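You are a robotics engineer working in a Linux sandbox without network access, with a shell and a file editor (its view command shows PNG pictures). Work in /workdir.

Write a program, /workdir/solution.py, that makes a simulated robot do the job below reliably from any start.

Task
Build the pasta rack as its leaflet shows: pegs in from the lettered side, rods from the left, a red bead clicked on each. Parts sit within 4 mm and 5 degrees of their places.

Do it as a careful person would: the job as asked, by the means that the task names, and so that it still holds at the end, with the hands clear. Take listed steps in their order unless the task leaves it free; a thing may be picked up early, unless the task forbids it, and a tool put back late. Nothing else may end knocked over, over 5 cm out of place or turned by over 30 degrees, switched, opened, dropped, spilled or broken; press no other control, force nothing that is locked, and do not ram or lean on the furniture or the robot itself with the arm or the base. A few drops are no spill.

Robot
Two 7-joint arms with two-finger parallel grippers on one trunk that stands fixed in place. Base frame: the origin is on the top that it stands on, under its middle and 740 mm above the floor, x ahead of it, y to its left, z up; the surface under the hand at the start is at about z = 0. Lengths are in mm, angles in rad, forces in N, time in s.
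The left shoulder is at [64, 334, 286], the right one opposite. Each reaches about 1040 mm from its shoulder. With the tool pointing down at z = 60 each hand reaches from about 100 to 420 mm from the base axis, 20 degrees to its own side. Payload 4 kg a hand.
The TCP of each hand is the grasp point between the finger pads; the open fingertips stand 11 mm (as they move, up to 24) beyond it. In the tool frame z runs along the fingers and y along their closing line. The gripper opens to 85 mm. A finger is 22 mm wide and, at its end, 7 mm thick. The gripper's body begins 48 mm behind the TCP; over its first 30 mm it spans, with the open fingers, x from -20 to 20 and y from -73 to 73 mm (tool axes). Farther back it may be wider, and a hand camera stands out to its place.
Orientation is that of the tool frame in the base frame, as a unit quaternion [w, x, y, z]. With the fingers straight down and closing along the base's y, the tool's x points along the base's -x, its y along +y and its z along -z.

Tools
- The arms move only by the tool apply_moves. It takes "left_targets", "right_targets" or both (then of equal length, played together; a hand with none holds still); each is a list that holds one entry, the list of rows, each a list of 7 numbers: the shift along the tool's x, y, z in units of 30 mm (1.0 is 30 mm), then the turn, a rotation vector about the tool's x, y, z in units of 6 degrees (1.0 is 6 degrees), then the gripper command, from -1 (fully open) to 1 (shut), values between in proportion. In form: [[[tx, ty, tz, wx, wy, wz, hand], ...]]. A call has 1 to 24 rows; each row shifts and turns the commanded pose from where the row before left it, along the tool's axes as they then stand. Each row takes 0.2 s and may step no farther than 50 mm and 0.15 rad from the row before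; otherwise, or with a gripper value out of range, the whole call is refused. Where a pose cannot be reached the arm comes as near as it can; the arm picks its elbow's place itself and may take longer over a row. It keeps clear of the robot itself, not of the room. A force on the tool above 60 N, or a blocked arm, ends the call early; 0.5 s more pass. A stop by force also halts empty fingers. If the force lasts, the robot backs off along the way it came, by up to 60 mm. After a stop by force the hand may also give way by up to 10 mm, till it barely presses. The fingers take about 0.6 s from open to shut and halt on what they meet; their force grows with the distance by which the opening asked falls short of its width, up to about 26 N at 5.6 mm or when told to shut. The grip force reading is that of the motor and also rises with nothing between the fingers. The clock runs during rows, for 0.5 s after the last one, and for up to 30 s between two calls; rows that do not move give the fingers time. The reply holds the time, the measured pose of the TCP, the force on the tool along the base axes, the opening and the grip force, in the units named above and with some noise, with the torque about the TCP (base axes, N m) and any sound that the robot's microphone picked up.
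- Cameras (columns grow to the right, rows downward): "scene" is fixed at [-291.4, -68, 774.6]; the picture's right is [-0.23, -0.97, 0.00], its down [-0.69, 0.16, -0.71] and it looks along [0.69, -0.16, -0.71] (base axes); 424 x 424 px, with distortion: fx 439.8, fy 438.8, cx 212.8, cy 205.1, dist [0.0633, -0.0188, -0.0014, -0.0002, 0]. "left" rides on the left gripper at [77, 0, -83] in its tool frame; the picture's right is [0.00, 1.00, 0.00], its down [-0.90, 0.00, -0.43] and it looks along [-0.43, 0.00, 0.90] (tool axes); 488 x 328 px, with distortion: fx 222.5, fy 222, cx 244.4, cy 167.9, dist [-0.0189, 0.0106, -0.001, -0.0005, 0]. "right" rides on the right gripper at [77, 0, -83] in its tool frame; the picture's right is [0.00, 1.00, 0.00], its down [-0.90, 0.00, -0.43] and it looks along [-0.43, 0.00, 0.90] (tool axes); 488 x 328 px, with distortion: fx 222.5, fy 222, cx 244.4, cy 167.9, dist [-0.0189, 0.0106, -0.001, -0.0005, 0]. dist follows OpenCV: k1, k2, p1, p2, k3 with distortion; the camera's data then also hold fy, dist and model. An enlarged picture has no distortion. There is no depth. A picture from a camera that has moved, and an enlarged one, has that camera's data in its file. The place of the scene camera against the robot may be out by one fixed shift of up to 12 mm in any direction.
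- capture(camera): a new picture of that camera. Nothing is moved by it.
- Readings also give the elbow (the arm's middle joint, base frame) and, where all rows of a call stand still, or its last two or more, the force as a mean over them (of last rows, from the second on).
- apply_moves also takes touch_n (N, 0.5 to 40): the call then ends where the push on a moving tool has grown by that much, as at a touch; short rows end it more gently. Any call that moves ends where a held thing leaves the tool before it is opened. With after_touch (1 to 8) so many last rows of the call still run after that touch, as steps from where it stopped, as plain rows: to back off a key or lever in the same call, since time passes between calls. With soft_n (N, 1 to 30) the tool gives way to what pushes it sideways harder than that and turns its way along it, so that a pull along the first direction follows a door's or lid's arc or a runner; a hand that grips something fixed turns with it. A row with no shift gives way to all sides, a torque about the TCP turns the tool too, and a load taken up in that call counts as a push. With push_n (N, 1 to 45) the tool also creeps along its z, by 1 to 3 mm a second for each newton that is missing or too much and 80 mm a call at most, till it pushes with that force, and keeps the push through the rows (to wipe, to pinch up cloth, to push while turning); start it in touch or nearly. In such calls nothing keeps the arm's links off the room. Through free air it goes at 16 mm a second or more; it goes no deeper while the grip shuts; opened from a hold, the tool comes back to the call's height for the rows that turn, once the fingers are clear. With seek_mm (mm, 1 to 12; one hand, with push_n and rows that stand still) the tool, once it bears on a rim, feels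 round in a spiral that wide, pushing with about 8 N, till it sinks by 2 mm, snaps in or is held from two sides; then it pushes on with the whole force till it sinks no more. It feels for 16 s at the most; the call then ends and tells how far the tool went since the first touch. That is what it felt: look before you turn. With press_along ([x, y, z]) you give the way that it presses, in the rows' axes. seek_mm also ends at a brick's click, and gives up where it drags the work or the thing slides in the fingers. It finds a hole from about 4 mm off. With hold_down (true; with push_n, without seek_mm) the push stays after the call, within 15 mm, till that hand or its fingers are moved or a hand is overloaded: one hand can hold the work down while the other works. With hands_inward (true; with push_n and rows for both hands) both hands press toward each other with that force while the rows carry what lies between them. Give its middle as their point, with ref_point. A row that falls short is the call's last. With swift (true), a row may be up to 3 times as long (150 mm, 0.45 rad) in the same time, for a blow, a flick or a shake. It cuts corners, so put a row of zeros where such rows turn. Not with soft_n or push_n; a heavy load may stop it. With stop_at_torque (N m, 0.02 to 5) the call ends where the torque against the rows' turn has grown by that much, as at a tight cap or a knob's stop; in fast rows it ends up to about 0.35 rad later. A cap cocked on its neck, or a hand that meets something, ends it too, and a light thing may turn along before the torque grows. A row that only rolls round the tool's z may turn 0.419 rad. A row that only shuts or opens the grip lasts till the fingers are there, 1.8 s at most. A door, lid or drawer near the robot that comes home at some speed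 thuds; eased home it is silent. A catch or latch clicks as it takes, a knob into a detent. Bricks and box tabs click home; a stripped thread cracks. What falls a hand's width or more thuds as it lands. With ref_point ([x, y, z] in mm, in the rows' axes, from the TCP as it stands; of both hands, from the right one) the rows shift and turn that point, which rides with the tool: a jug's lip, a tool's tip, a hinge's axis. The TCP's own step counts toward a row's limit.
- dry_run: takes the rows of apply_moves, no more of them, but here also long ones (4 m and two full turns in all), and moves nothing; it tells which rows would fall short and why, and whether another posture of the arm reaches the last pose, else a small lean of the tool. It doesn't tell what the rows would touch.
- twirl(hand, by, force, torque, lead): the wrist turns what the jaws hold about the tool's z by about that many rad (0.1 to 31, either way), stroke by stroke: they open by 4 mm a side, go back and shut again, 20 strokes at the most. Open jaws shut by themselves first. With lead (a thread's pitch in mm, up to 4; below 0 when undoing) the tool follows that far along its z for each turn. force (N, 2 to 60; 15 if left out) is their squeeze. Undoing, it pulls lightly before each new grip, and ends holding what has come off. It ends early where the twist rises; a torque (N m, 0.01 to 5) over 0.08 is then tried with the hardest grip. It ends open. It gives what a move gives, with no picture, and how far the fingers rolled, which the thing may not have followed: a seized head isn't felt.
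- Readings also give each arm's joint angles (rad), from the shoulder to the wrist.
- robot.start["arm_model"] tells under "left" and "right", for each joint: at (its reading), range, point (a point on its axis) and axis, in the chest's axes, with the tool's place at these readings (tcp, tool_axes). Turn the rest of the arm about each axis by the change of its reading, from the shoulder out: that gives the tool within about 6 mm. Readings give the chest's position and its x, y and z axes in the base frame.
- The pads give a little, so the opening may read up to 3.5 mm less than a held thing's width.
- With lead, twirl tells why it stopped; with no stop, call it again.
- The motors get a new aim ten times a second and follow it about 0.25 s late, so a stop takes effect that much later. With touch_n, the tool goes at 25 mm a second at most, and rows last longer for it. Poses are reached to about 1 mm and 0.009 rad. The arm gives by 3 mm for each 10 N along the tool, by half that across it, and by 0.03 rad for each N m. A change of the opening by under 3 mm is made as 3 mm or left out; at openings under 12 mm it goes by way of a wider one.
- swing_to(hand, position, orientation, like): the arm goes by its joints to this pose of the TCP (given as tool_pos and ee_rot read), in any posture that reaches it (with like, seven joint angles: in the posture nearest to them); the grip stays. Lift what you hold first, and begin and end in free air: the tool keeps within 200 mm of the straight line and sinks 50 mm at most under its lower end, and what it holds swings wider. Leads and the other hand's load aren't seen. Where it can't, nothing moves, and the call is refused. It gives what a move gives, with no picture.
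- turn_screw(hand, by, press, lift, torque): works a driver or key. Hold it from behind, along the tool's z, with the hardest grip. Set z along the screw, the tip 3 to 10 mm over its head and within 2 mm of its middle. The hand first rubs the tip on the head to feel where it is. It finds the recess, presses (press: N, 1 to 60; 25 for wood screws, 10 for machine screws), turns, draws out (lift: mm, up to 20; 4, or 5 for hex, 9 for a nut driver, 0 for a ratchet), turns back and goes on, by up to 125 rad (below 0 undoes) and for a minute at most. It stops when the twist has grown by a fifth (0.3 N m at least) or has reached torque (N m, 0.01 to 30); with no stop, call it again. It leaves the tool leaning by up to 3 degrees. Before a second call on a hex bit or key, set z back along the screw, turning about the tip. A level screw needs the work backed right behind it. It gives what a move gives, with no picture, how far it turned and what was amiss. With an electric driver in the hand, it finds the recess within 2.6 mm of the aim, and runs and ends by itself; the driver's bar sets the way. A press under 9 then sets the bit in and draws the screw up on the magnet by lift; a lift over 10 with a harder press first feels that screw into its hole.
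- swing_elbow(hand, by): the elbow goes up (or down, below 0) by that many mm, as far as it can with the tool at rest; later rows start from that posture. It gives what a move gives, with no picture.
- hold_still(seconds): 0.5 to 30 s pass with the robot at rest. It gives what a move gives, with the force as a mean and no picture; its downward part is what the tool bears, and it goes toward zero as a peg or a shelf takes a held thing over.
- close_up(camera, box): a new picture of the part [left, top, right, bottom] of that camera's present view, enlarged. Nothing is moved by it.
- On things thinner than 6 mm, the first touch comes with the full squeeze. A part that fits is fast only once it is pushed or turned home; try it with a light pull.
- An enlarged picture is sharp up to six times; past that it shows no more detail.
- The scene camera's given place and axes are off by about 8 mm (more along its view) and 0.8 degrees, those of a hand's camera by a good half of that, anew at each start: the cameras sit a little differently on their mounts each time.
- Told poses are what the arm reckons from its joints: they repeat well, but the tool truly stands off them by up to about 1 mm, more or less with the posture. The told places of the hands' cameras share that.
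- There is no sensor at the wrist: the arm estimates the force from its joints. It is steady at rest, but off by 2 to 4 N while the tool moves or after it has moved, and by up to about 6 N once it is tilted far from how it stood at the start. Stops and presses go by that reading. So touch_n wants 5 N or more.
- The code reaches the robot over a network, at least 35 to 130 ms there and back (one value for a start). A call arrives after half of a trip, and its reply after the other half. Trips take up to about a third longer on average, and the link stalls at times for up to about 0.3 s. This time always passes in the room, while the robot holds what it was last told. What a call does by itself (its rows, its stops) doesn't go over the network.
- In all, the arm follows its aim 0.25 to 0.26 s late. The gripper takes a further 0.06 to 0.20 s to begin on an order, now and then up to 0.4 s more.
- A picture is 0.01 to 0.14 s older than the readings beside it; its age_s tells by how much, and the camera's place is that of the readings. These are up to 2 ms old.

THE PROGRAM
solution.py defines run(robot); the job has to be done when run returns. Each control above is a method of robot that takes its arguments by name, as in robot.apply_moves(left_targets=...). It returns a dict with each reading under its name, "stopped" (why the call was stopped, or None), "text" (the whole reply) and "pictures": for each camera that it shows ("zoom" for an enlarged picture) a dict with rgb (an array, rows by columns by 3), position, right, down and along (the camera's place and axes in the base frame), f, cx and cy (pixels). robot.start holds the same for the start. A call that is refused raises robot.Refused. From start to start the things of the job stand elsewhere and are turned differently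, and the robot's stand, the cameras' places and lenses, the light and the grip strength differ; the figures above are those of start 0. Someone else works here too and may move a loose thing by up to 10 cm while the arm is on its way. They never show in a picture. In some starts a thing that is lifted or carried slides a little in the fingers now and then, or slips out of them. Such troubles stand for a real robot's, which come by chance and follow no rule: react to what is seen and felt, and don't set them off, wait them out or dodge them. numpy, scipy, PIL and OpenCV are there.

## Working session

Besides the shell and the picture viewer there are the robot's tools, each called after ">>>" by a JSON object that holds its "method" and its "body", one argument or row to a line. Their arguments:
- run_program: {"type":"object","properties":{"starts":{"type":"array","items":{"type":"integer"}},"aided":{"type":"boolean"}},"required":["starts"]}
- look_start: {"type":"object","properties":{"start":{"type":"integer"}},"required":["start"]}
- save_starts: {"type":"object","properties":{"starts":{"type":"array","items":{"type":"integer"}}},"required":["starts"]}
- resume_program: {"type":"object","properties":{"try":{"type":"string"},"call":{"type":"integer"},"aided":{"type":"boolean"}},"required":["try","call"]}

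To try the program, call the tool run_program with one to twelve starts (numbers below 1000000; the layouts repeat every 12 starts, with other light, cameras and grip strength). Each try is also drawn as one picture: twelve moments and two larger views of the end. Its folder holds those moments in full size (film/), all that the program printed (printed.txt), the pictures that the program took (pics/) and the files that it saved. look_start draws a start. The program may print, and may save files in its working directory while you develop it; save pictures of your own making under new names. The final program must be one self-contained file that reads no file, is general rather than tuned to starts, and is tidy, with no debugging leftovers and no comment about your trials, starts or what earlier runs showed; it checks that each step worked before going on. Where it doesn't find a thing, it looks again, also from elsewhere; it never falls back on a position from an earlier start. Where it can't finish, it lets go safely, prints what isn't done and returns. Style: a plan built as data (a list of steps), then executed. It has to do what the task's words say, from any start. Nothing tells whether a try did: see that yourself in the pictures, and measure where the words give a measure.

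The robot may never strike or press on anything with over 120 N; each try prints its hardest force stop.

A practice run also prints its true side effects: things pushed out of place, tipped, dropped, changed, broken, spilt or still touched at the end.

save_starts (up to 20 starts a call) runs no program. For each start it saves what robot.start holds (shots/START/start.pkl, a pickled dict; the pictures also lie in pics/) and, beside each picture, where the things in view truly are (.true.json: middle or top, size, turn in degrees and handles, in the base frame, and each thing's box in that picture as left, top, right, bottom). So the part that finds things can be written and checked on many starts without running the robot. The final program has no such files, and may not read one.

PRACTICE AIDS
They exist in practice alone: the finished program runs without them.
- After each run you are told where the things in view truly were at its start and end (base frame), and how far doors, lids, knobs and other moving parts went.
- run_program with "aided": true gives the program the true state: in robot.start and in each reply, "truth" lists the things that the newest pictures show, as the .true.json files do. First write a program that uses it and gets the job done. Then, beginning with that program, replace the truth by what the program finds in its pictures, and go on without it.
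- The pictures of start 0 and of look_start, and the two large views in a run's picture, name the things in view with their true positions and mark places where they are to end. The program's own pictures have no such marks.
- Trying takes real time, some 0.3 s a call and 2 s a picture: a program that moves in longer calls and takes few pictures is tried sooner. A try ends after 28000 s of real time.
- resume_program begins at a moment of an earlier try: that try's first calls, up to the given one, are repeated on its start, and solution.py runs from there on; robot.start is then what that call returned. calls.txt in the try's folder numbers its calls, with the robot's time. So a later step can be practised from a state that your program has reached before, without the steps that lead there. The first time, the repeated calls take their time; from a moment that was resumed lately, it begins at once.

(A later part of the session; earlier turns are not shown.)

```bash
cd /workdir; ls; wc -l src/*.py dev/*.py; cat src/a_geometry.py src/b_shapes.py src/b_shapes2.py
```

```text
__pycache__
dev
pics
runs
shots
solution.py
src
start0
    94 src/a_geometry.py
   122 src/b_shapes.py
    62 src/b_shapes2.py
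   236 src/c_fit.py
   284 src/d_arms.py
   280 src/e_rig.py
   276 src/f_plan.py
   121 src/h_work.py
   261 src/j_fit.py
    56 dev/base.py
    27 dev/dims.py
    21 dev/dims2.py
    27 dev/footdims.py
    22 dev/handgrid.py
    30 dev/layouts.py
    57 dev/lib.py
    11 dev/mont.py
    31 dev/notes.py
    28 dev/ortho0.py
    93 dev/proto.py
    15 dev/t_arm.py
    13 dev/x1.py
    16 dev/x10.py
    17 dev/x11.py
     9 dev/x12.py
    14 dev/x13.py
    20 dev/x14.py
    10 dev/x15.py
    28 dev/x2.py
    10 dev/x3.py
     6 dev/x4.py
    20 dev/x5.py
    29 dev/x6.py
    16 dev/x7.py
    28 dev/x8.py
     6 dev/x9.py
  2396 total
"""Builds the pasta rack: posts, pegs, cross bars, rods and beads, in the leaflet's order.

Lengths are in mm and poses are 4 x 4 matrices. In the foot's frame x runs from left to right
as seen from the lettered side, y away from that side and z up.
"""
import itertools
from collections import namedtuple

import cv2
import numpy as np
from scipy.spatial.transform import Rotation

HANDS = ("left", "right")
X, Y, Z = np.eye(3)
NO_BALLS = np.zeros((0, 4))


class Trouble(Exception):
    """A step went wrong in a way that another attempt may mend."""


# ------------------------------------------------------------------ geometry

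def unit(v):
    v = np.asarray(v, float)
    return v / np.linalg.norm(v, axis=-1, keepdims=True)


def pose(position=(0, 0, 0), axes=None):
    T = np.eye(4)
    T[:3, 3] = position
    if axes is not None:
        T[:3, :3] = axes
    return T


def shift(x=0.0, y=0.0, z=0.0):
    return pose((x, y, z))


def turn(axis, degrees):
    return pose(axes=cv2.Rodrigues(np.asarray(axis, float) * np.radians(degrees))[0])


def twist(d):
    """The pose for three shifts and a rotation vector in degrees."""
    return pose(d[:3], cv2.Rodrigues(np.radians(d[3:]))[0])


def untwist(T):
    return np.r_[T[:3, 3], np.degrees(Rotation.from_matrix(T[:3, :3]).as_rotvec())]


def inv(T):
    return pose(-T[:3, :3].T @ T[:3, 3], T[:3, :3].T)


def carry(T, points):
    return np.asarray(points, float) @ T[:3, :3].T + T[:3, 3]


def moved(T, by):
    """T shifted along the base's axes."""
    return pose(by) @ T


def facing(position, z, x):
    """A pose with its z along z and its x as near to x as can be."""
    z = unit(z)
    x = unit(x - z * np.dot(x, z))
    return pose(position, np.column_stack([x, np.cross(z, x), z]))


def between(A, B, share):
    d = untwist(inv(A) @ B)
    return A @ twist(d * share)


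def apart(A, B):
    """Distance in mm and angle in degrees from one pose to another."""
    d = untwist(inv(A) @ B)
    return np.linalg.norm(d[:3]), np.linalg.norm(d[3:])


def heading(v):
    return np.degrees(np.arctan2(v[1], v[0]))


def on_table(x, y, yaw, z=0.0):
    return shift(x, y, z) @ turn(Z, yaw)


def other(hand):
    return HANDS[1 - HANDS.index(hand)]


# ------------------------------------------------------------------ the parts' shapes

class Shape:
    """A wire model of blocks, holes and turned parts, with boxes that stand for its bulk.

    Each of its marks is a point on an edge: place, tangent, the normals of the two faces that
    meet there, the edge's rounding, whether it shows only in outline, and the edge's number.
    """

    def __init__(self, spacing=3.0):
        self.spacing, self.boxes, self.solid, self.rounds = spacing, [], [], []
        self.marks, self.flanks = np.zeros((0, 15)), np.zeros((0, 5))

    def mark(self, points, tangents, side_a, side_b, rounding=0.0, smooth=False):
        number = self.marks[-1, 14] + 1 if len(self.marks) else 0
        columns = [np.broadcast_to(c, points.shape) for c in (points, tangents, side_a, side_b, (rounding, smooth, number))]
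        self.marks = np.vstack([self.marks, np.hstack(columns)])
        return self

    def edge(self, a, b, side_a, side_b, rounding=0.0):
        count = max(4, int(np.linalg.norm(b - a) / self.spacing))
        shares = (np.arange(count)[:, None] + 0.8) / (count + 0.6)
        return self.mark(a + (b - a) * shares, unit(b - a), side_a, side_b, rounding)

    def bulk(self, centre, size):
        self.boxes.append((np.array(centre, float), np.array(size, float) / 2))
        return self

    def block(self, centre, size, rounding=0.0, skip=lambda middle: False):
        centre, half = self.bulk(centre, size).boxes[-1]
        self.solid.append((centre, half - rounding - 0.1))
        for k, a, b in itertools.product(range(3), (-1, 1), (-1, 1)):
            along, side_a, side_b = np.eye(3)[k], a * np.eye(3)[(k + 1) % 3], b * np.eye(3)[(k + 2) % 3]
            middle = centre + (half - rounding) * (side_a + side_b)
            if not skip(middle):
                self.edge(middle - half * along, middle + half * along, side_a, side_b, rounding)
        return self

    def window(self, centre, half_a, half_b, normal):
        """The rim of a rectangular opening in a face."""
        for (a, b), side in itertools.product(((half_a, half_b), (half_b, half_a)), (-1, 1)):
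            self.edge(centre + side * a - b, centre + side * a + b, normal, normal)
        return self

    def hole(self, centre, normal, radius):
        outward = circle(radius) @ facing(centre, normal, np.roll(np.abs(normal), 1))[:3, :3].T
        return self.mark(centre + radius * outward, np.cross(normal, outward), normal, normal)

    def turned(self, profile):
        """A part turned about z; profile holds (radius, z, sharp) from its lower to its upper end."""
        points = np.array([(0, profile[0][1])] + [p[:2] for p in profile] + [(0, profile[-1][1])], float)
        normals = unit(np.diff(points, axis=0)[:, ::-1] * (1, -1))
        for k, (radius, z, sharp) in enumerate(profile):
            outward = circle(radius)
            faces = [n[0] * outward + n[1] * Z for n in normals[k:k + 2]]
            if normals[k, 0] * normals[k + 1, 1] > normals[k, 1] * normals[k + 1, 0]:
                self.mark(radius * outward + z * Z, np.cross(Z, outward), *faces, smooth=not sharp)
        for k, (a, b, normal) in enumerate(zip(points, points[1:], normals)):
            if normal[0] > 0.1:
                count = int(np.linalg.norm(b - a) / self.spacing) + 2
                line = a + (b - a) * (np.arange(count)[:, None] + 0.5) / count
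                self.flanks = np.vstack([self.flanks, np.column_stack([line, np.tile((*normal, -1 - k), (count, 1))])])
        return self

    def round_bulk(self, radius, low, high):
        self.rounds.append((radius, low, high))
        return self.bulk((0, 0, (low + high) / 2), (2 * radius, 2 * radius, high - low))

    def outline(self, eye):
        """Points, tangents and edge numbers of all that shows from the eye."""
        marks = self.marks
        to_eye = unit(eye - marks[:, :3])
        a, b = marks[:, 6:9], marks[:, 9:12]
        facing_a, facing_b = (to_eye * a).sum(1), (to_eye * b).sum(1)
        rim = facing_a * facing_b < 0
        outward = unit(np.where(rim[:, None], a * np.abs(facing_b)[:, None] + b * np.abs(facing_a)[:, None], a + b))
        shows = rim | ((np.minimum(facing_a, facing_b) > 0.15) & (marks[:, 13] == 0))
        parts = [np.column_stack([marks[:, :3] + marks[:, 12:13] * outward, marks[:, 3:6], marks[:, 14]])[shows]]
        radius, z, across, along, number = self.flanks.T
        cosine = (radius - along * (eye[2] - z) / across) / max(np.hypot(eye[0], eye[1]), 1e-6)
        for side in (-1, 1):
            angle = np.arctan2(eye[1], eye[0]) + side * np.arccos(np.clip(cosine, -1, 1))
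            c, s = np.cos(angle), np.sin(angle)
            parts.append(np.column_stack([radius * c, radius * s, z, -along * c, -along * s, across,
                                          number + side / 4])[np.abs(cosine) < 1])
        marks = np.vstack(parts)
        points, keep = marks[:, :3], np.ones(len(marks), bool)
        for centre, half in self.solid:
            keep &= ~behind_box(eye, points, centre, half)
        for radius, low, high in self.rounds:
            for z in np.linspace(low + 3, high - 0.3, 6):
                share = (z - eye[2]) / (points[:, 2] - eye[2] + 1e-9)
                crossing = eye[:2] + share[:, None] * (points[:, :2] - eye[:2])
                keep &= ~((share > 0) & (share < 0.97) & (np.linalg.norm(crossing, axis=1) < radius - 0.5))
        return points[keep], marks[keep, 3:6], marks[keep, 6]


def circle(radius):
    angle = np.linspace(0, 2 * np.pi, max(20, int(4 * radius)), endpoint=False)
    return np.column_stack([np.cos(angle), np.sin(angle), 0 * angle])


def corners(shape):
    signs = np.array(list(itertools.product((-1, 1), repeat=3)))
    return np.vstack([centre + half * signs for centre, half in shape.boxes])


def tip_reach(opening):
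    """How far the fingertips stand beyond the TCP."""
    return 24 - 57 + np.sqrt(57 ** 2 - (opening / 2 - 5.5) ** 2)


def finger_shape(opening):
    shape, tip, pad = Shape().bulk((0, 0, -75), (40, 84, 54)), tip_reach(opening), opening / 2
    for side in (-1, 1):
        shape.bulk((0, side * (pad + 4), tip - 19), (22, 8, 40))
        shape.bulk((0, side * (pad + 8), tip - 24), (22, 16, 38))
        shape.bulk((0, side * (pad + 20), tip - 46), (38, 40, 22))
        shape.bulk((0, side * (pad / 2 + 40), tip - 72), (38, 80 - pad, 34))
    return shape


PLATE, SOCKET_X, SOCKET_FLOOR, SOCKET_TOP, SOCKET_SIDE, PEG_Z = 18.0, 115.0, 20.0, 54.0, 27.0, 39.0
POST_LENGTH, POST_HOLE = 230.0, 20.0
BAR_HEIGHT, BAR_SIDE, BAR_HOLE_Z, BAR_SINK = 43.0, 14.0, 31.0, 18.0
BAR_HOLES = (-88.0, -44.0, 0.0, 44.0, 88.0)
PEG_HEAD, PEG_SHANK, ROD_HEAD, ROD_SHAFT, BEAD_LENGTH, BEAD_SINK = 24.0, 54.0, 18.0, 271.0, 21.0, 12.0


def foot_shape(rounding=1.5, socket_rounding=0.5):
    shape = Shape().block((0, 0, PLATE / 2), (300, 130, PLATE), rounding)
    for x in (-SOCKET_X, SOCKET_X):
        shape.block((x, 0, (PLATE + SOCKET_TOP) / 2), (42, 2 * SOCKET_SIDE, SOCKET_TOP - PLATE), socket_rounding,
                    skip=lambda middle: middle[2] < PLATE + 2)
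        shape.window(np.array([x, 0, SOCKET_TOP - 0.2]), 9.35 * X, 15.3 * Y, Z)
        for side in (-1, 1):
            shape.hole(np.array([x, side * SOCKET_SIDE, PEG_Z]), side * Y, 3.6)
    return shape


def post_shape(rounding=1.0):
    shape = Shape().block((0, 0, POST_LENGTH / 2), (18, 30, POST_LENGTH), rounding)
    for side in (-1, 1):
        shape.hole(np.array([0, side * 15, POST_HOLE]), side * Y, 4.2)
    return shape


def bar_shape():
    shape = Shape().block((0, 0, BAR_HEIGHT / 2), (2 * BAR_SIDE, 210, BAR_HEIGHT))
    for y, side in itertools.product(BAR_HOLES, (-1, 1)):
        shape.hole(np.array([side * BAR_SIDE, y, BAR_HOLE_Z]), side * X, 5.45)
    return shape


def pin_shape(head_radius, head, dome, radius, length, tip_radius, chamfer, spacing):
    """A peg or rod along z, with its origin where the head meets the shaft."""
    profile = [(head_radius - dome, -head, 0), (head_radius - 0.3 * dome, 0.3 * dome - head, 0), (head_radius, dome - head, 0),
               (head_radius, 0, 1), (radius, 0, 0), (radius, length - chamfer, 0), (tip_radius, length, 0)]
    return Shape(spacing).turned(profile).round_bulk(head_radius, -head, 0).round_bulk(radius, 0, length)


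def bead_shape():
    """A bead along z, with its origin in the mouth of its hole."""
    profile = [(11, 0, 1), (11, BEAD_LENGTH - 3, 0), (10.1, BEAD_LENGTH - 0.9, 0), (8, BEAD_LENGTH, 0)]
    return Shape(1.5).turned(profile).round_bulk(11, 0, BEAD_LENGTH)


SHAPES = {"foot": foot_shape(), "post": post_shape(), "bar": bar_shape(), "bead": bead_shape(),
          "peg": pin_shape(8, PEG_HEAD, 2, 3, PEG_SHANK, 1.9, 3, 1.5),
          "rod": pin_shape(10, ROD_HEAD, 4, 5, ROD_SHAFT, 3, 2.5, 4)}


class Thing:
    """Something on the table: its kind, its shape and where it was last seen."""

    def __init__(self, kind, T, shape=None):
        self.kind, self.T, self.shape = kind, T, shape or SHAPES[kind]

    @property
    def middle(self):
        points = corners(self.shape)
        return carry(self.T, (points.min(0) + points.max(0)) / 2)
```

```bash
cd /workdir; cat src/c_fit.py src/d_arms.py
```

```text
# ------------------------------------------------------------------ pictures and edge fitting

class Loose:
    """A pose that a fit may adjust, each of its six freedoms by about its leeway.

    The freedoms are along and about the axes of the pivot, a pose given like T itself.
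    """

    def __init__(self, T, leeway, pivot=None, start=(0, 0, 0, 0, 0, 0)):
        self.pivot = T if pivot is None else pivot
        self.rest, self.leeway, self.d = inv(self.pivot) @ T, np.array(leeway, float), np.array(start, float)
        self.doubt = self.leeway.copy()

    @property
    def T(self):
        return self.pivot @ twist(self.d) @ self.rest

    @property
    def strain(self):
        return ((self.d / np.maximum(self.leeway, 1e-6)) ** 2).sum()


class View:
    """One picture, with where its camera stood and what the robot hid in it."""

    def __init__(self, picture, mount, hand=None, lens=None, opening=0.0, balls=NO_BALLS):
        self.rgb = np.asarray(picture["rgb"])
        self.height, self.width = self.rgb.shape[:2]
        axes = np.column_stack([picture["right"], picture["down"], picture["along"]])
        self.told = pose(picture["position"], Rotation.from_matrix(axes).as_matrix())
        self.f = np.array([picture["f"], picture.get("fy", picture["f"])], float)
        self.centre = np.array([picture["cx"], picture["cy"]], float) - 0.5
        self.dist = picture.get("dist")
        self.mount, self.hand, self.lens, self.opening, self.balls = mount, hand, lens, opening, balls
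        self.slack = Loose(np.eye(4), (0.3, 0.3, 0.3, 0.06, 0.06, 0.06))
        self.blurred = {}

    @property
    def camera(self):
        return self.told @ self.mount.T @ self.slack.T

    @property
    def tool(self):
        """The pose of the tool that bears this camera."""
        return self.told @ inv(self.lens)

    def of(self, T):
        return inv(self.camera) @ T

    def of_held(self, T):
        return inv(self.lens @ self.mount.T) @ T

    def hides(self, seen, margin=1.5):
        """Which points, given in the camera's frame, lie behind a part of the robot."""
        hidden = behind_balls(self.camera[:3, 3], carry(self.camera, seen), self.balls)
        if self.hand:
            camera = self.lens @ self.mount.T
            for centre, half in finger_shape(self.opening).boxes:
                hidden |= behind_box(camera[:3, 3], carry(camera, seen), centre, half + margin)
        return hidden

    def pixels(self, q):
        """Pixels of points given in the camera's frame; far outside for what is out of sight."""
        depth = np.maximum(q[..., 2:], 1e-3)
        xy = q[..., :2] / depth
        r2 = (xy ** 2).sum(-1, keepdims=True)
        if self.dist is not None:
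            k1, k2, p1, p2 = self.dist[:4]
            x, y = xy[..., :1], xy[..., 1:]
            xy = xy * (1 + k1 * r2 + k2 * r2 ** 2) + np.concatenate(
                [2 * p1 * x * y + p2 * (r2 + 2 * x * x), 2 * p2 * x * y + p1 * (r2 + 2 * y * y)], -1)
        return np.where(r2 < 2.5, xy * self.f + self.centre, -1e4)

    def project(self, points):
        return self.pixels(carry(inv(self.camera), points))

    def inside(self, uv, border=2):
        return ((uv >= border) & (uv <= np.array([self.width, self.height]) - 1 - border)).all(-1)


def sample(image, uv):
    uv = np.asarray(uv, np.float32)
    flat = uv.reshape(-1, 2)
    rows = -(-len(flat) // 1000)
    padded = np.zeros((max(rows, 1) * 1000, 2), np.float32)
    padded[:len(flat)] = flat
    out = cv2.remap(image, padded.reshape(-1, 1000, 2), None, cv2.INTER_LINEAR, borderMode=cv2.BORDER_REPLICATE)
    return out.reshape((-1,) + image.shape[2:])[:len(flat)].reshape(uv.shape[:-1] + image.shape[2:])


def behind_box(eye, points, centre, half):
    """Whether the sight line from the eye to each point passes through an upright box."""
    ray = points - eye
    ray = np.where(np.abs(ray) < 1e-9, 1e-9, ray)
    a, b = (centre - half - eye) / ray, (centre + half - eye) / ray
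    enter, leave = np.minimum(a, b).max(-1), np.maximum(a, b).min(-1)
    return (enter < leave) & (enter < 1) & (leave > 0)


def behind_balls(eye, points, balls):
    """Whether the sight line from the eye to each point passes through one of the balls."""
    centres, length = balls[:, :3] - eye, np.linalg.norm(points - eye, axis=1, keepdims=True)
    along = (points - eye) / length @ centres.T
    return (((centres ** 2).sum(1) - along ** 2 < balls[:, 3] ** 2) & (along > 0) & (along < length)).any(1)


class Sight:
    """A shape in a view; place() gives its pose in that camera's frame."""

    def __init__(self, view, shape, place, screens=()):
        self.view, self.shape, self.place, self.screens = view, shape, place, screens

    def outline(self):
        """The points of the shape's edges that should show, with their tangents and edge numbers."""
        T = self.place()
        points, tangents, edge = self.shape.outline(inv(T)[:3, 3])
        seen = carry(T, points)
        keep = self.view.inside(self.view.pixels(seen), 4) & ~self.view.hides(seen)
        for shape, place, margin in self.screens:
            back = inv(place())
            for centre, half in shape.boxes:
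                keep &= ~behind_box(back[:3, 3], carry(back, seen), centre, half + margin)
        return points[keep], tangents[keep], edge[keep]

    def profiles(self, reach):
        """Edge strength across each outline point, out to reach mm on both sides.

        A cylinder's sides are referred to its axis, as its apparent width says little about its distance.
        """
        rim, tangents, edge = self.outline()
        points = np.where(((edge < 0) & (tangents[:, 2] > 0.999))[:, None], rim * Z, rim)
        T, view = self.place(), self.view
        uv, anchor = view.pixels(carry(T, rim)), view.pixels(carry(T, points))
        along = view.pixels(carry(T, points + tangents * 0.1)) - anchor
        along /= np.linalg.norm(along, axis=1, keepdims=True) + 1e-9
        normal = along[:, ::-1] * (1, -1)
        scale = view.f[0] / np.median(carry(T, points)[:, 2]) if len(points) else 1.0
        span = max(reach * scale, 2.5)
        step = max(0.5, round(span / 7.5) / 4)
        offsets = np.arange(-np.ceil(span / step), np.ceil(span / step) + 1) * step
        if step not in view.blurred:
            view.blurred[step] = cv2.GaussianBlur(view.rgb.astype(np.float32), (0, 0), max(0.8, step))
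        image = view.blurred[step]
        line = uv[:, None] + offsets[:, None] * normal[:, None]
        gap = max(0.75, step) * normal[:, None]
        sides = [sum(sample(image, line + side * gap + k * along[:, None]) for k in (-2, 0, 2)) / 3
                 for side in (-1, 1)]
        change = (sides[1] - sides[0]) / (np.maximum(sides[0], sides[1]).mean(-1, keepdims=True) + 25)
        grey = change.mean(-1)
        strength = np.sqrt(grey ** 2 + 4 * ((change - grey[..., None]) ** 2).mean(-1))
        steep = np.linalg.norm(sides[1] - sides[0], axis=-1)
        strength[~view.inside(line)] = 0
        return points, edge, anchor, normal, offsets, strength, steep, scale

    def match(self, reach):
        """Pairs each outline point with the likeliest edge in the picture."""
        points, edge, uv, normal, offsets, strength, steep, self.scale = self.profiles(reach)
        peak = np.zeros_like(strength)
        peak[:, 1:-1] = (steep[:, 1:-1] >= steep[:, :-2]) & (steep[:, 1:-1] > steep[:, 2:])
        worth = np.sqrt(np.minimum(strength, 0.25))
        shared = np.zeros_like(worth)
        for number in np.unique(edge):
            rows = edge == number
            shared[rows] = cv2.blur(worth[rows], (3, 9))
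        score = peak * (strength > 0.02) * worth * shared * np.exp(-0.8 * (offsets / offsets[-1]) ** 2)
        best = np.clip(score.argmax(1), 1, len(offsets) - 2)
        rows = np.arange(len(points))
        found = score[rows, best] > 0
        a, b, c = (steep[rows, best + k] for k in (-1, 0, 1))
        fine = np.clip(0.5 * (a - c) / np.minimum(a - 2 * b + c, -1e-6), -0.5, 0.5)
        offset = offsets[best] + fine * (offsets[1] - offsets[0])
        self.points, self.normal, self.target = points, normal, uv + offset[:, None] * normal
        self.trust = np.minimum(strength[rows, best] / 0.1, 1.0) * found

    def errors(self):
        return ((self.view.pixels(carry(self.place(), self.points)) - self.target) * self.normal).sum(1)


class Fit(namedtuple("Fit", "support weakest count")):
    @property
    def good(self):
        return self.support > 0.55 and self.weakest > 0.17 and self.count >= 20


def fit(sights, looses, reaches=(6, 4, 2.5, 1.5, 1, 0.7)):
    """Adjusts the loose poses till the shapes' edges lie on the pictures' edges.

    Tells what share of the edges was met: in all, and among those that bear on the worst freedom.
    """
    free = [(loose, k) for loose in looses for k in range(6) if loose.leeway[k] > 0]
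    leeway = np.array([loose.leeway[k] for loose, k in free])
    for reach in reaches:
        for sight in sights:
            sight.match(reach)
        scale = np.concatenate([np.full(len(s.points), s.scale) for s in sights])
        trust = np.concatenate([s.trust for s in sights])
        noise = 1.5 + 0.6 * scale
        errors = np.concatenate([s.errors() for s in sights])
        slopes = np.zeros((len(errors), len(free)))
        for column, (loose, k) in enumerate(free):
            loose.d[k] += 0.01
            slopes[:, column] = (np.concatenate([s.errors() for s in sights]) - errors) / 0.01
            loose.d[k] -= 0.01
        slopes[np.abs(slopes) > 1e3] = 0
        now = np.array([loose.d[k] for loose, k in free])
        step = np.zeros(len(free))
        for share, pull in ((1.0, 0.1), (0.6, 0.1), (0.4, 0.1), (0.3, 0.1), (0.25, 0.1), (0.25, 1.0)):
            width = np.maximum(share * reach * scale, 0.6 + 0.1 * scale)
            weight = trust / noise ** 2 / (1 + ((errors + slopes @ step) / width) ** 2) ** 2
            hessian = slopes.T @ (slopes * weight[:, None]) + np.diag(pull / leeway ** 2)
            step = -np.linalg.solve(hessian, slopes.T @ (weight * errors) + pull * now / leeway ** 2)
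        for (loose, k), change, doubt in zip(free, step, np.sqrt(np.diag(np.linalg.inv(hessian)))):
            loose.d[k] += change
            loose.doubt[k] = doubt
    met = np.minimum(2 * trust, 1) / (1 + ((errors + slopes @ step) / (0.8 + 0.6 * scale)) ** 4)
    slopes, blind = slopes / noise[:, None], np.eye(len(free)) / 1.5 ** 2
    shares = np.linalg.eigvals(np.linalg.solve(slopes.T @ slopes + blind, slopes.T @ (slopes * met[:, None]) + blind))
    return Fit(met.sum() / max(len(met), 1), shares.real.min(), len(met))


def best_fit(sights, guesses, enough=0.9):
    """Fits from one guess after another, till one is good enough, and gives the best.

    A guess is a handicap and a loose pose; sights(loose) gives the sights that depend on it.
    """
    best = -np.inf, None, None
    for handicap, loose in guesses:
        result = fit(sights(loose), [loose])
        score = (result.support + result.weakest) / 2 - handicap - 0.01 * loose.strain
        if score > best[0]:
            best = score, loose, result
        if score > enough:
            break
    return best[1:]


# ------------------------------------------------------------------ the arms' kinematics and bulk

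WRIST = 309.5
LIMIT_MARGIN = 0.12
TRUNK = np.array([[0, 0, 25, 55], [0, 0, 65, 50], [-50, 0, 80, 50]] + [[-45, 0, z, 34] for z in range(120, 1150, 40)], float)


def hand_balls(opening):
    """Balls (x, y, z, radius) in the tool's frame that fill the hand."""
    tip, pad = tip_reach(opening), opening / 2
    outer = np.array([0, 53.5 + 0.11 * opening, -64 - 0.22 * opening])
    knuckle, root = np.array([0, pad + 26, tip - 53]), np.array([0, 13, -78])
    finger = [(x, pad + 3.5, tip - 3.5, 3.8) for x in (-7.5, 0, 7.5)]
    finger += [(x, pad + 6.5, tip - z, 7.2) for x in (-4.5, 4.5) for z in (12, 22, 32)]
    finger += [(*(knuckle + (outer - knuckle) * s), 10.5) for s in (0, 0.25, 0.5, 0.75, 1)]
    finger += [(*(np.array([x, pad + 7.5, tip - 43]) * (1 - s) + s * (root + x * X)), 8)
               for x in (-9, 9) for s in (0, 0.25, 0.5)]
    finger += [(0, pad + 16, tip - 49, 10), (0, 22, -72, 23), (64, 33, -151, 24), (-40, 12, -100, 23)]
    finger = np.array(finger, float)
    body = [(0, 0, -68, 23), (0, 0, -122, 48), (83, 0, -96, 25), (55, 0, -112, 15), (64, 0, -151, 22)]
    body += [(0, 0, z, 48) for z in (-165, -200, -235, -270)]
    return np.vstack([finger, finger * (1, -1, 1, 1), body])


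def spin(axis, angles):
    K = np.cross(np.eye(3), axis)
    return np.eye(3) + np.sin(angles)[:, None, None] * K + (1 - np.cos(angles))[:, None, None] * (K @ K)


class Arm:
    """One arm's kinematics, for many postures at once."""

    def __init__(self, model, chest):
        self.at = np.array(model["at"])
        self.low, self.high = np.array(model["range"]).T
        self.axis = unit(np.array(model["axis"]) @ chest[:3, :3].T)
        self.point = carry(chest, model["point"])
        axes = Rotation.from_matrix(np.array(model["tool_axes"]).T).as_matrix()
        self.home = chest @ pose(model["tcp"], axes)
        self.shoulder = np.r_[self.point[0, :2], self.point[1, 2]]
        self.upper, self.fore = (np.linalg.norm(self.point[k + 2] - self.point[k]) for k in (1, 3))
        turns, _ = self.links(np.zeros((1, 7)))
        upright = np.array([turns[k][0] @ self.axis[k] for k in range(7)])
        self.sense = np.sign([upright[k, 1 if k % 2 else 2] for k in range(7)])
        self.upright = self.tool(np.zeros((1, 7)))[0, :3, :3]
        self.column = np.array([(*self.shoulder[:2], z, 52) for z in range(20, 240, 35)] + [(*self.shoulder, 70)])

    def links(self, q):
        R, t, turns, shifts = np.eye(3)[None], np.zeros((1, 3)), [], []
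        for k in range(7):
            step = spin(self.axis[k], q[:, k] - self.at[k])
            t = t + (R @ (self.point[k] - step @ self.point[k])[..., None])[..., 0]
            R = R @ step
            turns.append(R)
            shifts.append(t)
        return turns, shifts

    def tool(self, q, links=None):
        turns, shifts = links or self.links(q)
        T = np.tile(np.eye(4), (len(q), 1, 1))
        T[:, :3, :3], T[:, :3, 3] = turns[6], shifts[6]
        return T @ self.home

    def solve(self, T, q, rounds=6):
        """The postures nearest to q that put the tool at T, and which of them truly do."""
        for k in range(rounds + 1):
            turns, shifts = links = self.links(q)
            now = self.tool(q, links)
            error = np.hstack([(T[:3, 3] - now[:, :3, 3]) / 300,
                               0.5 * np.cross(now[:, :3, :3], T[:3, :3], axis=-2).sum(-1)])
            if k == rounds or np.abs(error).max() < 3e-4:
                break
            axes = np.stack([R @ a for R, a in zip(turns, self.axis)], 1)
            points = np.stack([R @ p + t for R, t, p in zip(turns, shifts, self.point)], 1)
            J = np.concatenate([np.cross(axes, now[:, None, :3, 3] - points) / 300, axes], 2)
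            pull = np.linalg.solve(J.transpose(0, 2, 1) @ J + 1e-3 * np.eye(6), error[..., None])
            q = q + np.clip((J @ pull)[..., 0], -0.3, 0.3)
        return q, (np.abs(error).max(1) < 3e-3) & (self.room(q) > 0)

    def room(self, q):
        """How far the postures stay from the joints' limits, beyond a margin."""
        return np.minimum(q - self.low, self.high - q).min(-1) - LIMIT_MARGIN

    def stretch(self, T):
        """How awkward the wrist's distance from the shoulder is: 0 at best, 1 at the limits."""
        span = np.linalg.norm(T[..., :3, 3] - WRIST * T[..., :3, 2] - self.shoulder, axis=-1)
        least = np.sqrt(self.upper ** 2 + self.fore ** 2 + 2 * self.upper * self.fore * np.cos(self.high[3] - LIMIT_MARGIN))
        most = self.upper + self.fore - 12
        return ((2 * span - least - most) / (most - least)) ** 4

    def postures(self, T, swivels=(0, -20, 20, -40, 40, -65, 65)):
        """Postures for a tool pose, with the elbow swung by these angles from its highest place."""
        reach = T[:3, 3] - WRIST * T[:3, 2] - self.shoulder
        span = np.linalg.norm(reach)
        if not abs(self.upper - self.fore) + 20 < span < self.upper + self.fore - 12:
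            return np.zeros((0, 7))
        axes = facing(X, reach, Z + 1e-3 * X)[:3, :3]
        ahead = (self.upper ** 2 - self.fore ** 2 + span ** 2) / (2 * span)
        swivel, shoulder, wrist = np.array(list(itertools.product(np.radians(swivels), (1, -1), (1, -1)))).T
        elbow = ahead * axes[:, 2] + np.sqrt(self.upper ** 2 - ahead ** 2) * (
            np.cos(swivel)[:, None] * axes[:, 0] + np.sin(swivel)[:, None] * axes[:, 1])
        R, angles = np.eye(3)[None], []
        for way, sign in ((elbow, shoulder), (reach - elbow, 1), (T[:3, :3] @ self.upright.T[:, 2], wrist)):
            local = (R.transpose(0, 2, 1) @ unit(way)[..., None])[..., 0]
            angles += [np.arctan2(sign * local[:, 1], sign * local[:, 0]), sign * np.arccos(np.clip(local[:, 2], -1, 1))]
            R = R @ spin(Z, angles[-2]) @ spin(Y, angles[-1])
        rest = R.transpose(0, 2, 1) @ T[:3, :3] @ self.upright.T
        q = np.column_stack(angles + [np.arctan2(rest[:, 1, 0], rest[:, 0, 0])]) * self.sense
        q, good = self.solve(T, q[self.room(q) > -0.1]) if (self.room(q) > -0.1).any() else (q, np.zeros(len(q), bool))
        return q[good]

    def hop(self, start, goal, longest):
        """The next posture on the way to goal such that no part of the arm dips lower than a swing allows."""
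        for count in range(int(np.abs(goal - start).max() / longest) + 1, 30):
            q = np.linspace(start, start + (goal - start) / count, 9)
            tool, limbs = self.tool(q)[:, 2, 3], self.balls(q, np.zeros((0, 4)))[0][:, 6:, 2].min(1)
            ends = min(tool[0], tool[-1])
            if tool.min() > ends - 25 and limbs.min() > min(ends + 5, limbs[0] - 30):
                break
        return goal if count == 1 else q[-1]

    def balls(self, q, tool_balls):
        """Centres and radii of the balls that fill the arm's links and what its tool bears."""
        turns, shifts = links = self.links(q)
        shoulder, elbow, wrist = (turns[k] @ self.point[k] + shifts[k] for k in (1, 3, 5))
        limbs = [shoulder + (elbow - shoulder) * s for s in np.linspace(0.15, 1, 7)]
        limbs += [elbow + (wrist - elbow) * s for s in np.linspace(0.2, 1, 6)]
        T = self.tool(q, links)
        borne = tool_balls[:, :3] @ T[:, :3, :3].transpose(0, 2, 1) + T[:, None, :3, 3]
        radii = np.r_[62, 56, 54, 54, 56, 62, 72, 60, 52, 48, 48, 50, 58, tool_balls[:, 3]]
        return np.concatenate([np.stack(limbs, 1), borne], 1), radii


LIMB_BALLS = 13


def box_gaps(box, centres, radii):
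    """How far each ball stays from a placed box."""
    beyond = np.abs(carry(box[0], centres)) - box[1]
    return np.linalg.norm(np.maximum(beyond, 0), axis=-1) + np.minimum(beyond.max(-1), 0) - radii


class Space:
    """The room that one arm has among boxes, walls and other balls.

    Its tool bears the hand's balls and the load's; the load may touch the boxes called mates.
    """

    def __init__(self, arm, hand, load, boxes, mates, walls, others):
        self.arm, self.tool_balls, self.walls, self.others = arm, np.vstack([hand, load]), walls, others
        self.bare = LIMB_BALLS + len(hand)
        self.boxes = [(box, np.inf) for box in boxes] + [(box, self.bare) for box in mates]
        self.top = max((box[2][1][2] for box, _ in self.boxes), default=0)

    def surroundings(self, centres, radii, first=0):
        """For each set of balls, its least distance from the table, the walls and the boxes."""
        padded = radii + np.where(radii > 40, 10, 0)
        gaps = centres[..., 2] - radii + np.where(np.arange(len(radii)) + first < self.bare, 0.5, 6)
        for normal, offset in self.walls:
            gaps = np.minimum(gaps, offset - centres @ normal - padded)
        rows, columns = np.nonzero(centres[..., 2] - padded < self.top + 30)
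        near, size, least = centres[rows, columns], padded[columns], gaps[rows, columns]
        if len(near):
            reach = size[:, None] + 30
            lowest, highest = near - reach, near + reach
            bottom, top = lowest.min(0), highest.max(0)
            for box, limit in self.boxes:
                low, high = box[2]
                if (top > low).all() and (bottom < high).all():
                    close = np.nonzero(((highest > low) & (lowest < high)).all(1) & (columns + first < limit))[0]
                    least[close] = np.minimum(least[close], box_gaps(box, near[close], size[close]))
            gaps[rows, columns] = least
        return gaps.min(1)

    def tool_clearance(self, poses):
        """The clearance of the hand and its load alone, at each of the tool's poses."""
        poses = np.array(poses)
        centres = self.tool_balls[:, :3] @ poses[:, :3, :3].transpose(0, 2, 1) + poses[:, None, :3, 3]
        return self.surroundings(centres, self.tool_balls[:, 3], LIMB_BALLS)

    def clearance(self, q):
        centres, radii = self.arm.balls(q, self.tool_balls)
        least = self.surroundings(centres, radii)
        for balls, first, margin in ((self.others, 0, 14), (self.arm.column, 8, 8)):
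            part = centres[:, first:]
            square = (part ** 2).sum(-1)[..., None] - 2 * part @ balls[:, :3].T + (balls[:, :3] ** 2).sum(-1)
            distance = np.sqrt(np.maximum(square, 0)) - balls[:, 3]
            least = np.minimum(least, (distance.min(2) - radii[first:]).min(1) - margin)
        own = np.linalg.norm(centres[:, LIMB_BALLS:, None] - centres[:, None, :8], axis=-1) - radii[:8]
        return np.minimum(np.minimum(least, (own.min(2) - radii[LIMB_BALLS:]).min(1)), 30)

    def follow(self, poses, starts=None):
        """Postures along straight moves through the poses: (postures, step, joint), and a cost for each."""
        path = [poses[0]]
        for a, b in zip(poses, poses[1:]):
            far, angle = apart(a, b)
            count = int(max(far / 25, angle / 8)) + 1
            path += [glide(a, b, (k + 1) / count) for k in range(count)]
        q = self.arm.postures(poses[0]) if starts is None else starts
        trail, least = q[:, None][:, :0], np.full(len(q), np.inf)
        for T in path:
            if not len(q):
                break
            new, good = self.arm.solve(T, q)
            least = np.minimum(least, self.clearance(new))
            good &= (least > 0) & (np.abs(new - q).max(1) < 0.5)
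            trail, q, least = np.concatenate([trail, new[:, None]], 1)[good], new[good], least[good]
        if not len(q):
            return trail, least
        strain = np.maximum(0.35 - self.arm.room(trail).min(1), 0) * 4
        strain += np.maximum(0.3 - np.abs(trail[..., 5]).min(1), 0) * 4 + np.maximum(0.6 - trail[..., 3].min(1), 0) * 4
        return trail, strain + np.maximum(12 - least, 0) * 0.15 + np.abs(trail[:, -1] - trail[:, 0]).max(1) * 0.5

    def route(self, start, goal, random):
        """Postures from start to goal with clear straight swings between them, or None."""
        ends = np.array([start, goal])
        spare = np.minimum(self.clearance(ends) - 1.5, 22)

        def clear(a, b):
            q = np.linspace(a, b, int(np.abs(b - a).max() / 0.035) + 2)
            away = np.abs(q[:, None] - ends).max(2)
            needed = np.minimum((spare + 60 * np.maximum(away - 0.05, 0)).min(1), 22)
            return all((self.clearance(q[k::4]) >= needed[k::4]).all() for k in (2, 0, 1, 3) if len(q) > k)

        if clear(start, goal):
            return [start, goal]
        trees = [[[start]], [[goal]]]
        low, high = self.arm.low + LIMIT_MARGIN, self.arm.high - LIMIT_MARGIN
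        for attempt in range(900):
            mine, theirs = trees[attempt % 2], trees[1 - attempt % 2]
            aim = np.clip(start + (goal - start) * random.random() + random.normal(0, 0.25 + attempt / 400, 7), low, high)
            trail = min(mine, key=lambda t: np.linalg.norm(t[-1] - aim))
            new = trail[-1] + (aim - trail[-1]) * min(1, 0.6 / np.linalg.norm(aim - trail[-1]))
            if clear(trail[-1], new):
                mine.append(trail + [new])
                link = min(theirs, key=lambda t: np.linalg.norm(t[-1] - new))
                if clear(new, link[-1]):
                    way = (trail + [new] + link[::-1])[::1 if attempt % 2 == 0 else -1]
                    return shorten(way, clear, random)
        return None


def glide(A, B, share):
    """The pose part of the way along a straight, evenly turning move."""
    return pose(A[:3, 3] + (B[:3, 3] - A[:3, 3]) * share, between(A, B, share)[:3, :3])


def shorten(way, clear, random):
    for _ in range(12):
        k = 0
        while k < len(way) - 2:
            if clear(way[k], way[k + 2]):
                del way[k + 1]
            else:
                k += 1
        if len(way) > 2:
            k = random.integers(1, len(way) - 1)
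            new = way[k] + (way[k - 1] + way[k + 1] - 2 * way[k]) * 0.2
            if clear(way[k - 1], new) and clear(new, way[k + 1]):
                way[k] = new
    return way


def placed_boxes(shape, T, margin=0.0):
    """A shape's boxes as the clearance test wants them."""
    boxes = []
    for centre, half in shape.boxes:
        frame, extent = T @ pose(centre), np.abs(T[:3, :3]) @ (half + margin)
        boxes.append((inv(frame), half + margin, (frame[:3, 3] - extent, frame[:3, 3] + extent)))
    return boxes


def filling_balls(load):
    """Balls that fill a load: a thing and its pose in the tool's frame."""
    balls = [np.zeros((0, 4))]
    for centre, half in load[0].shape.boxes if load else ():
        radius = min(half.min(), 15)
        spacing = max(radius, 8) * (1 if np.median(half) < 40 else 2.5)
        axes = [np.linspace(radius - h, h - radius, int(np.ceil((h - radius) / spacing)) + 1) for h in half]
        points = carry(load[1], centre + np.array(list(itertools.product(*axes))))
        balls.append(np.column_stack([points, np.full(len(points), radius)]))
    return np.vstack(balls)
```

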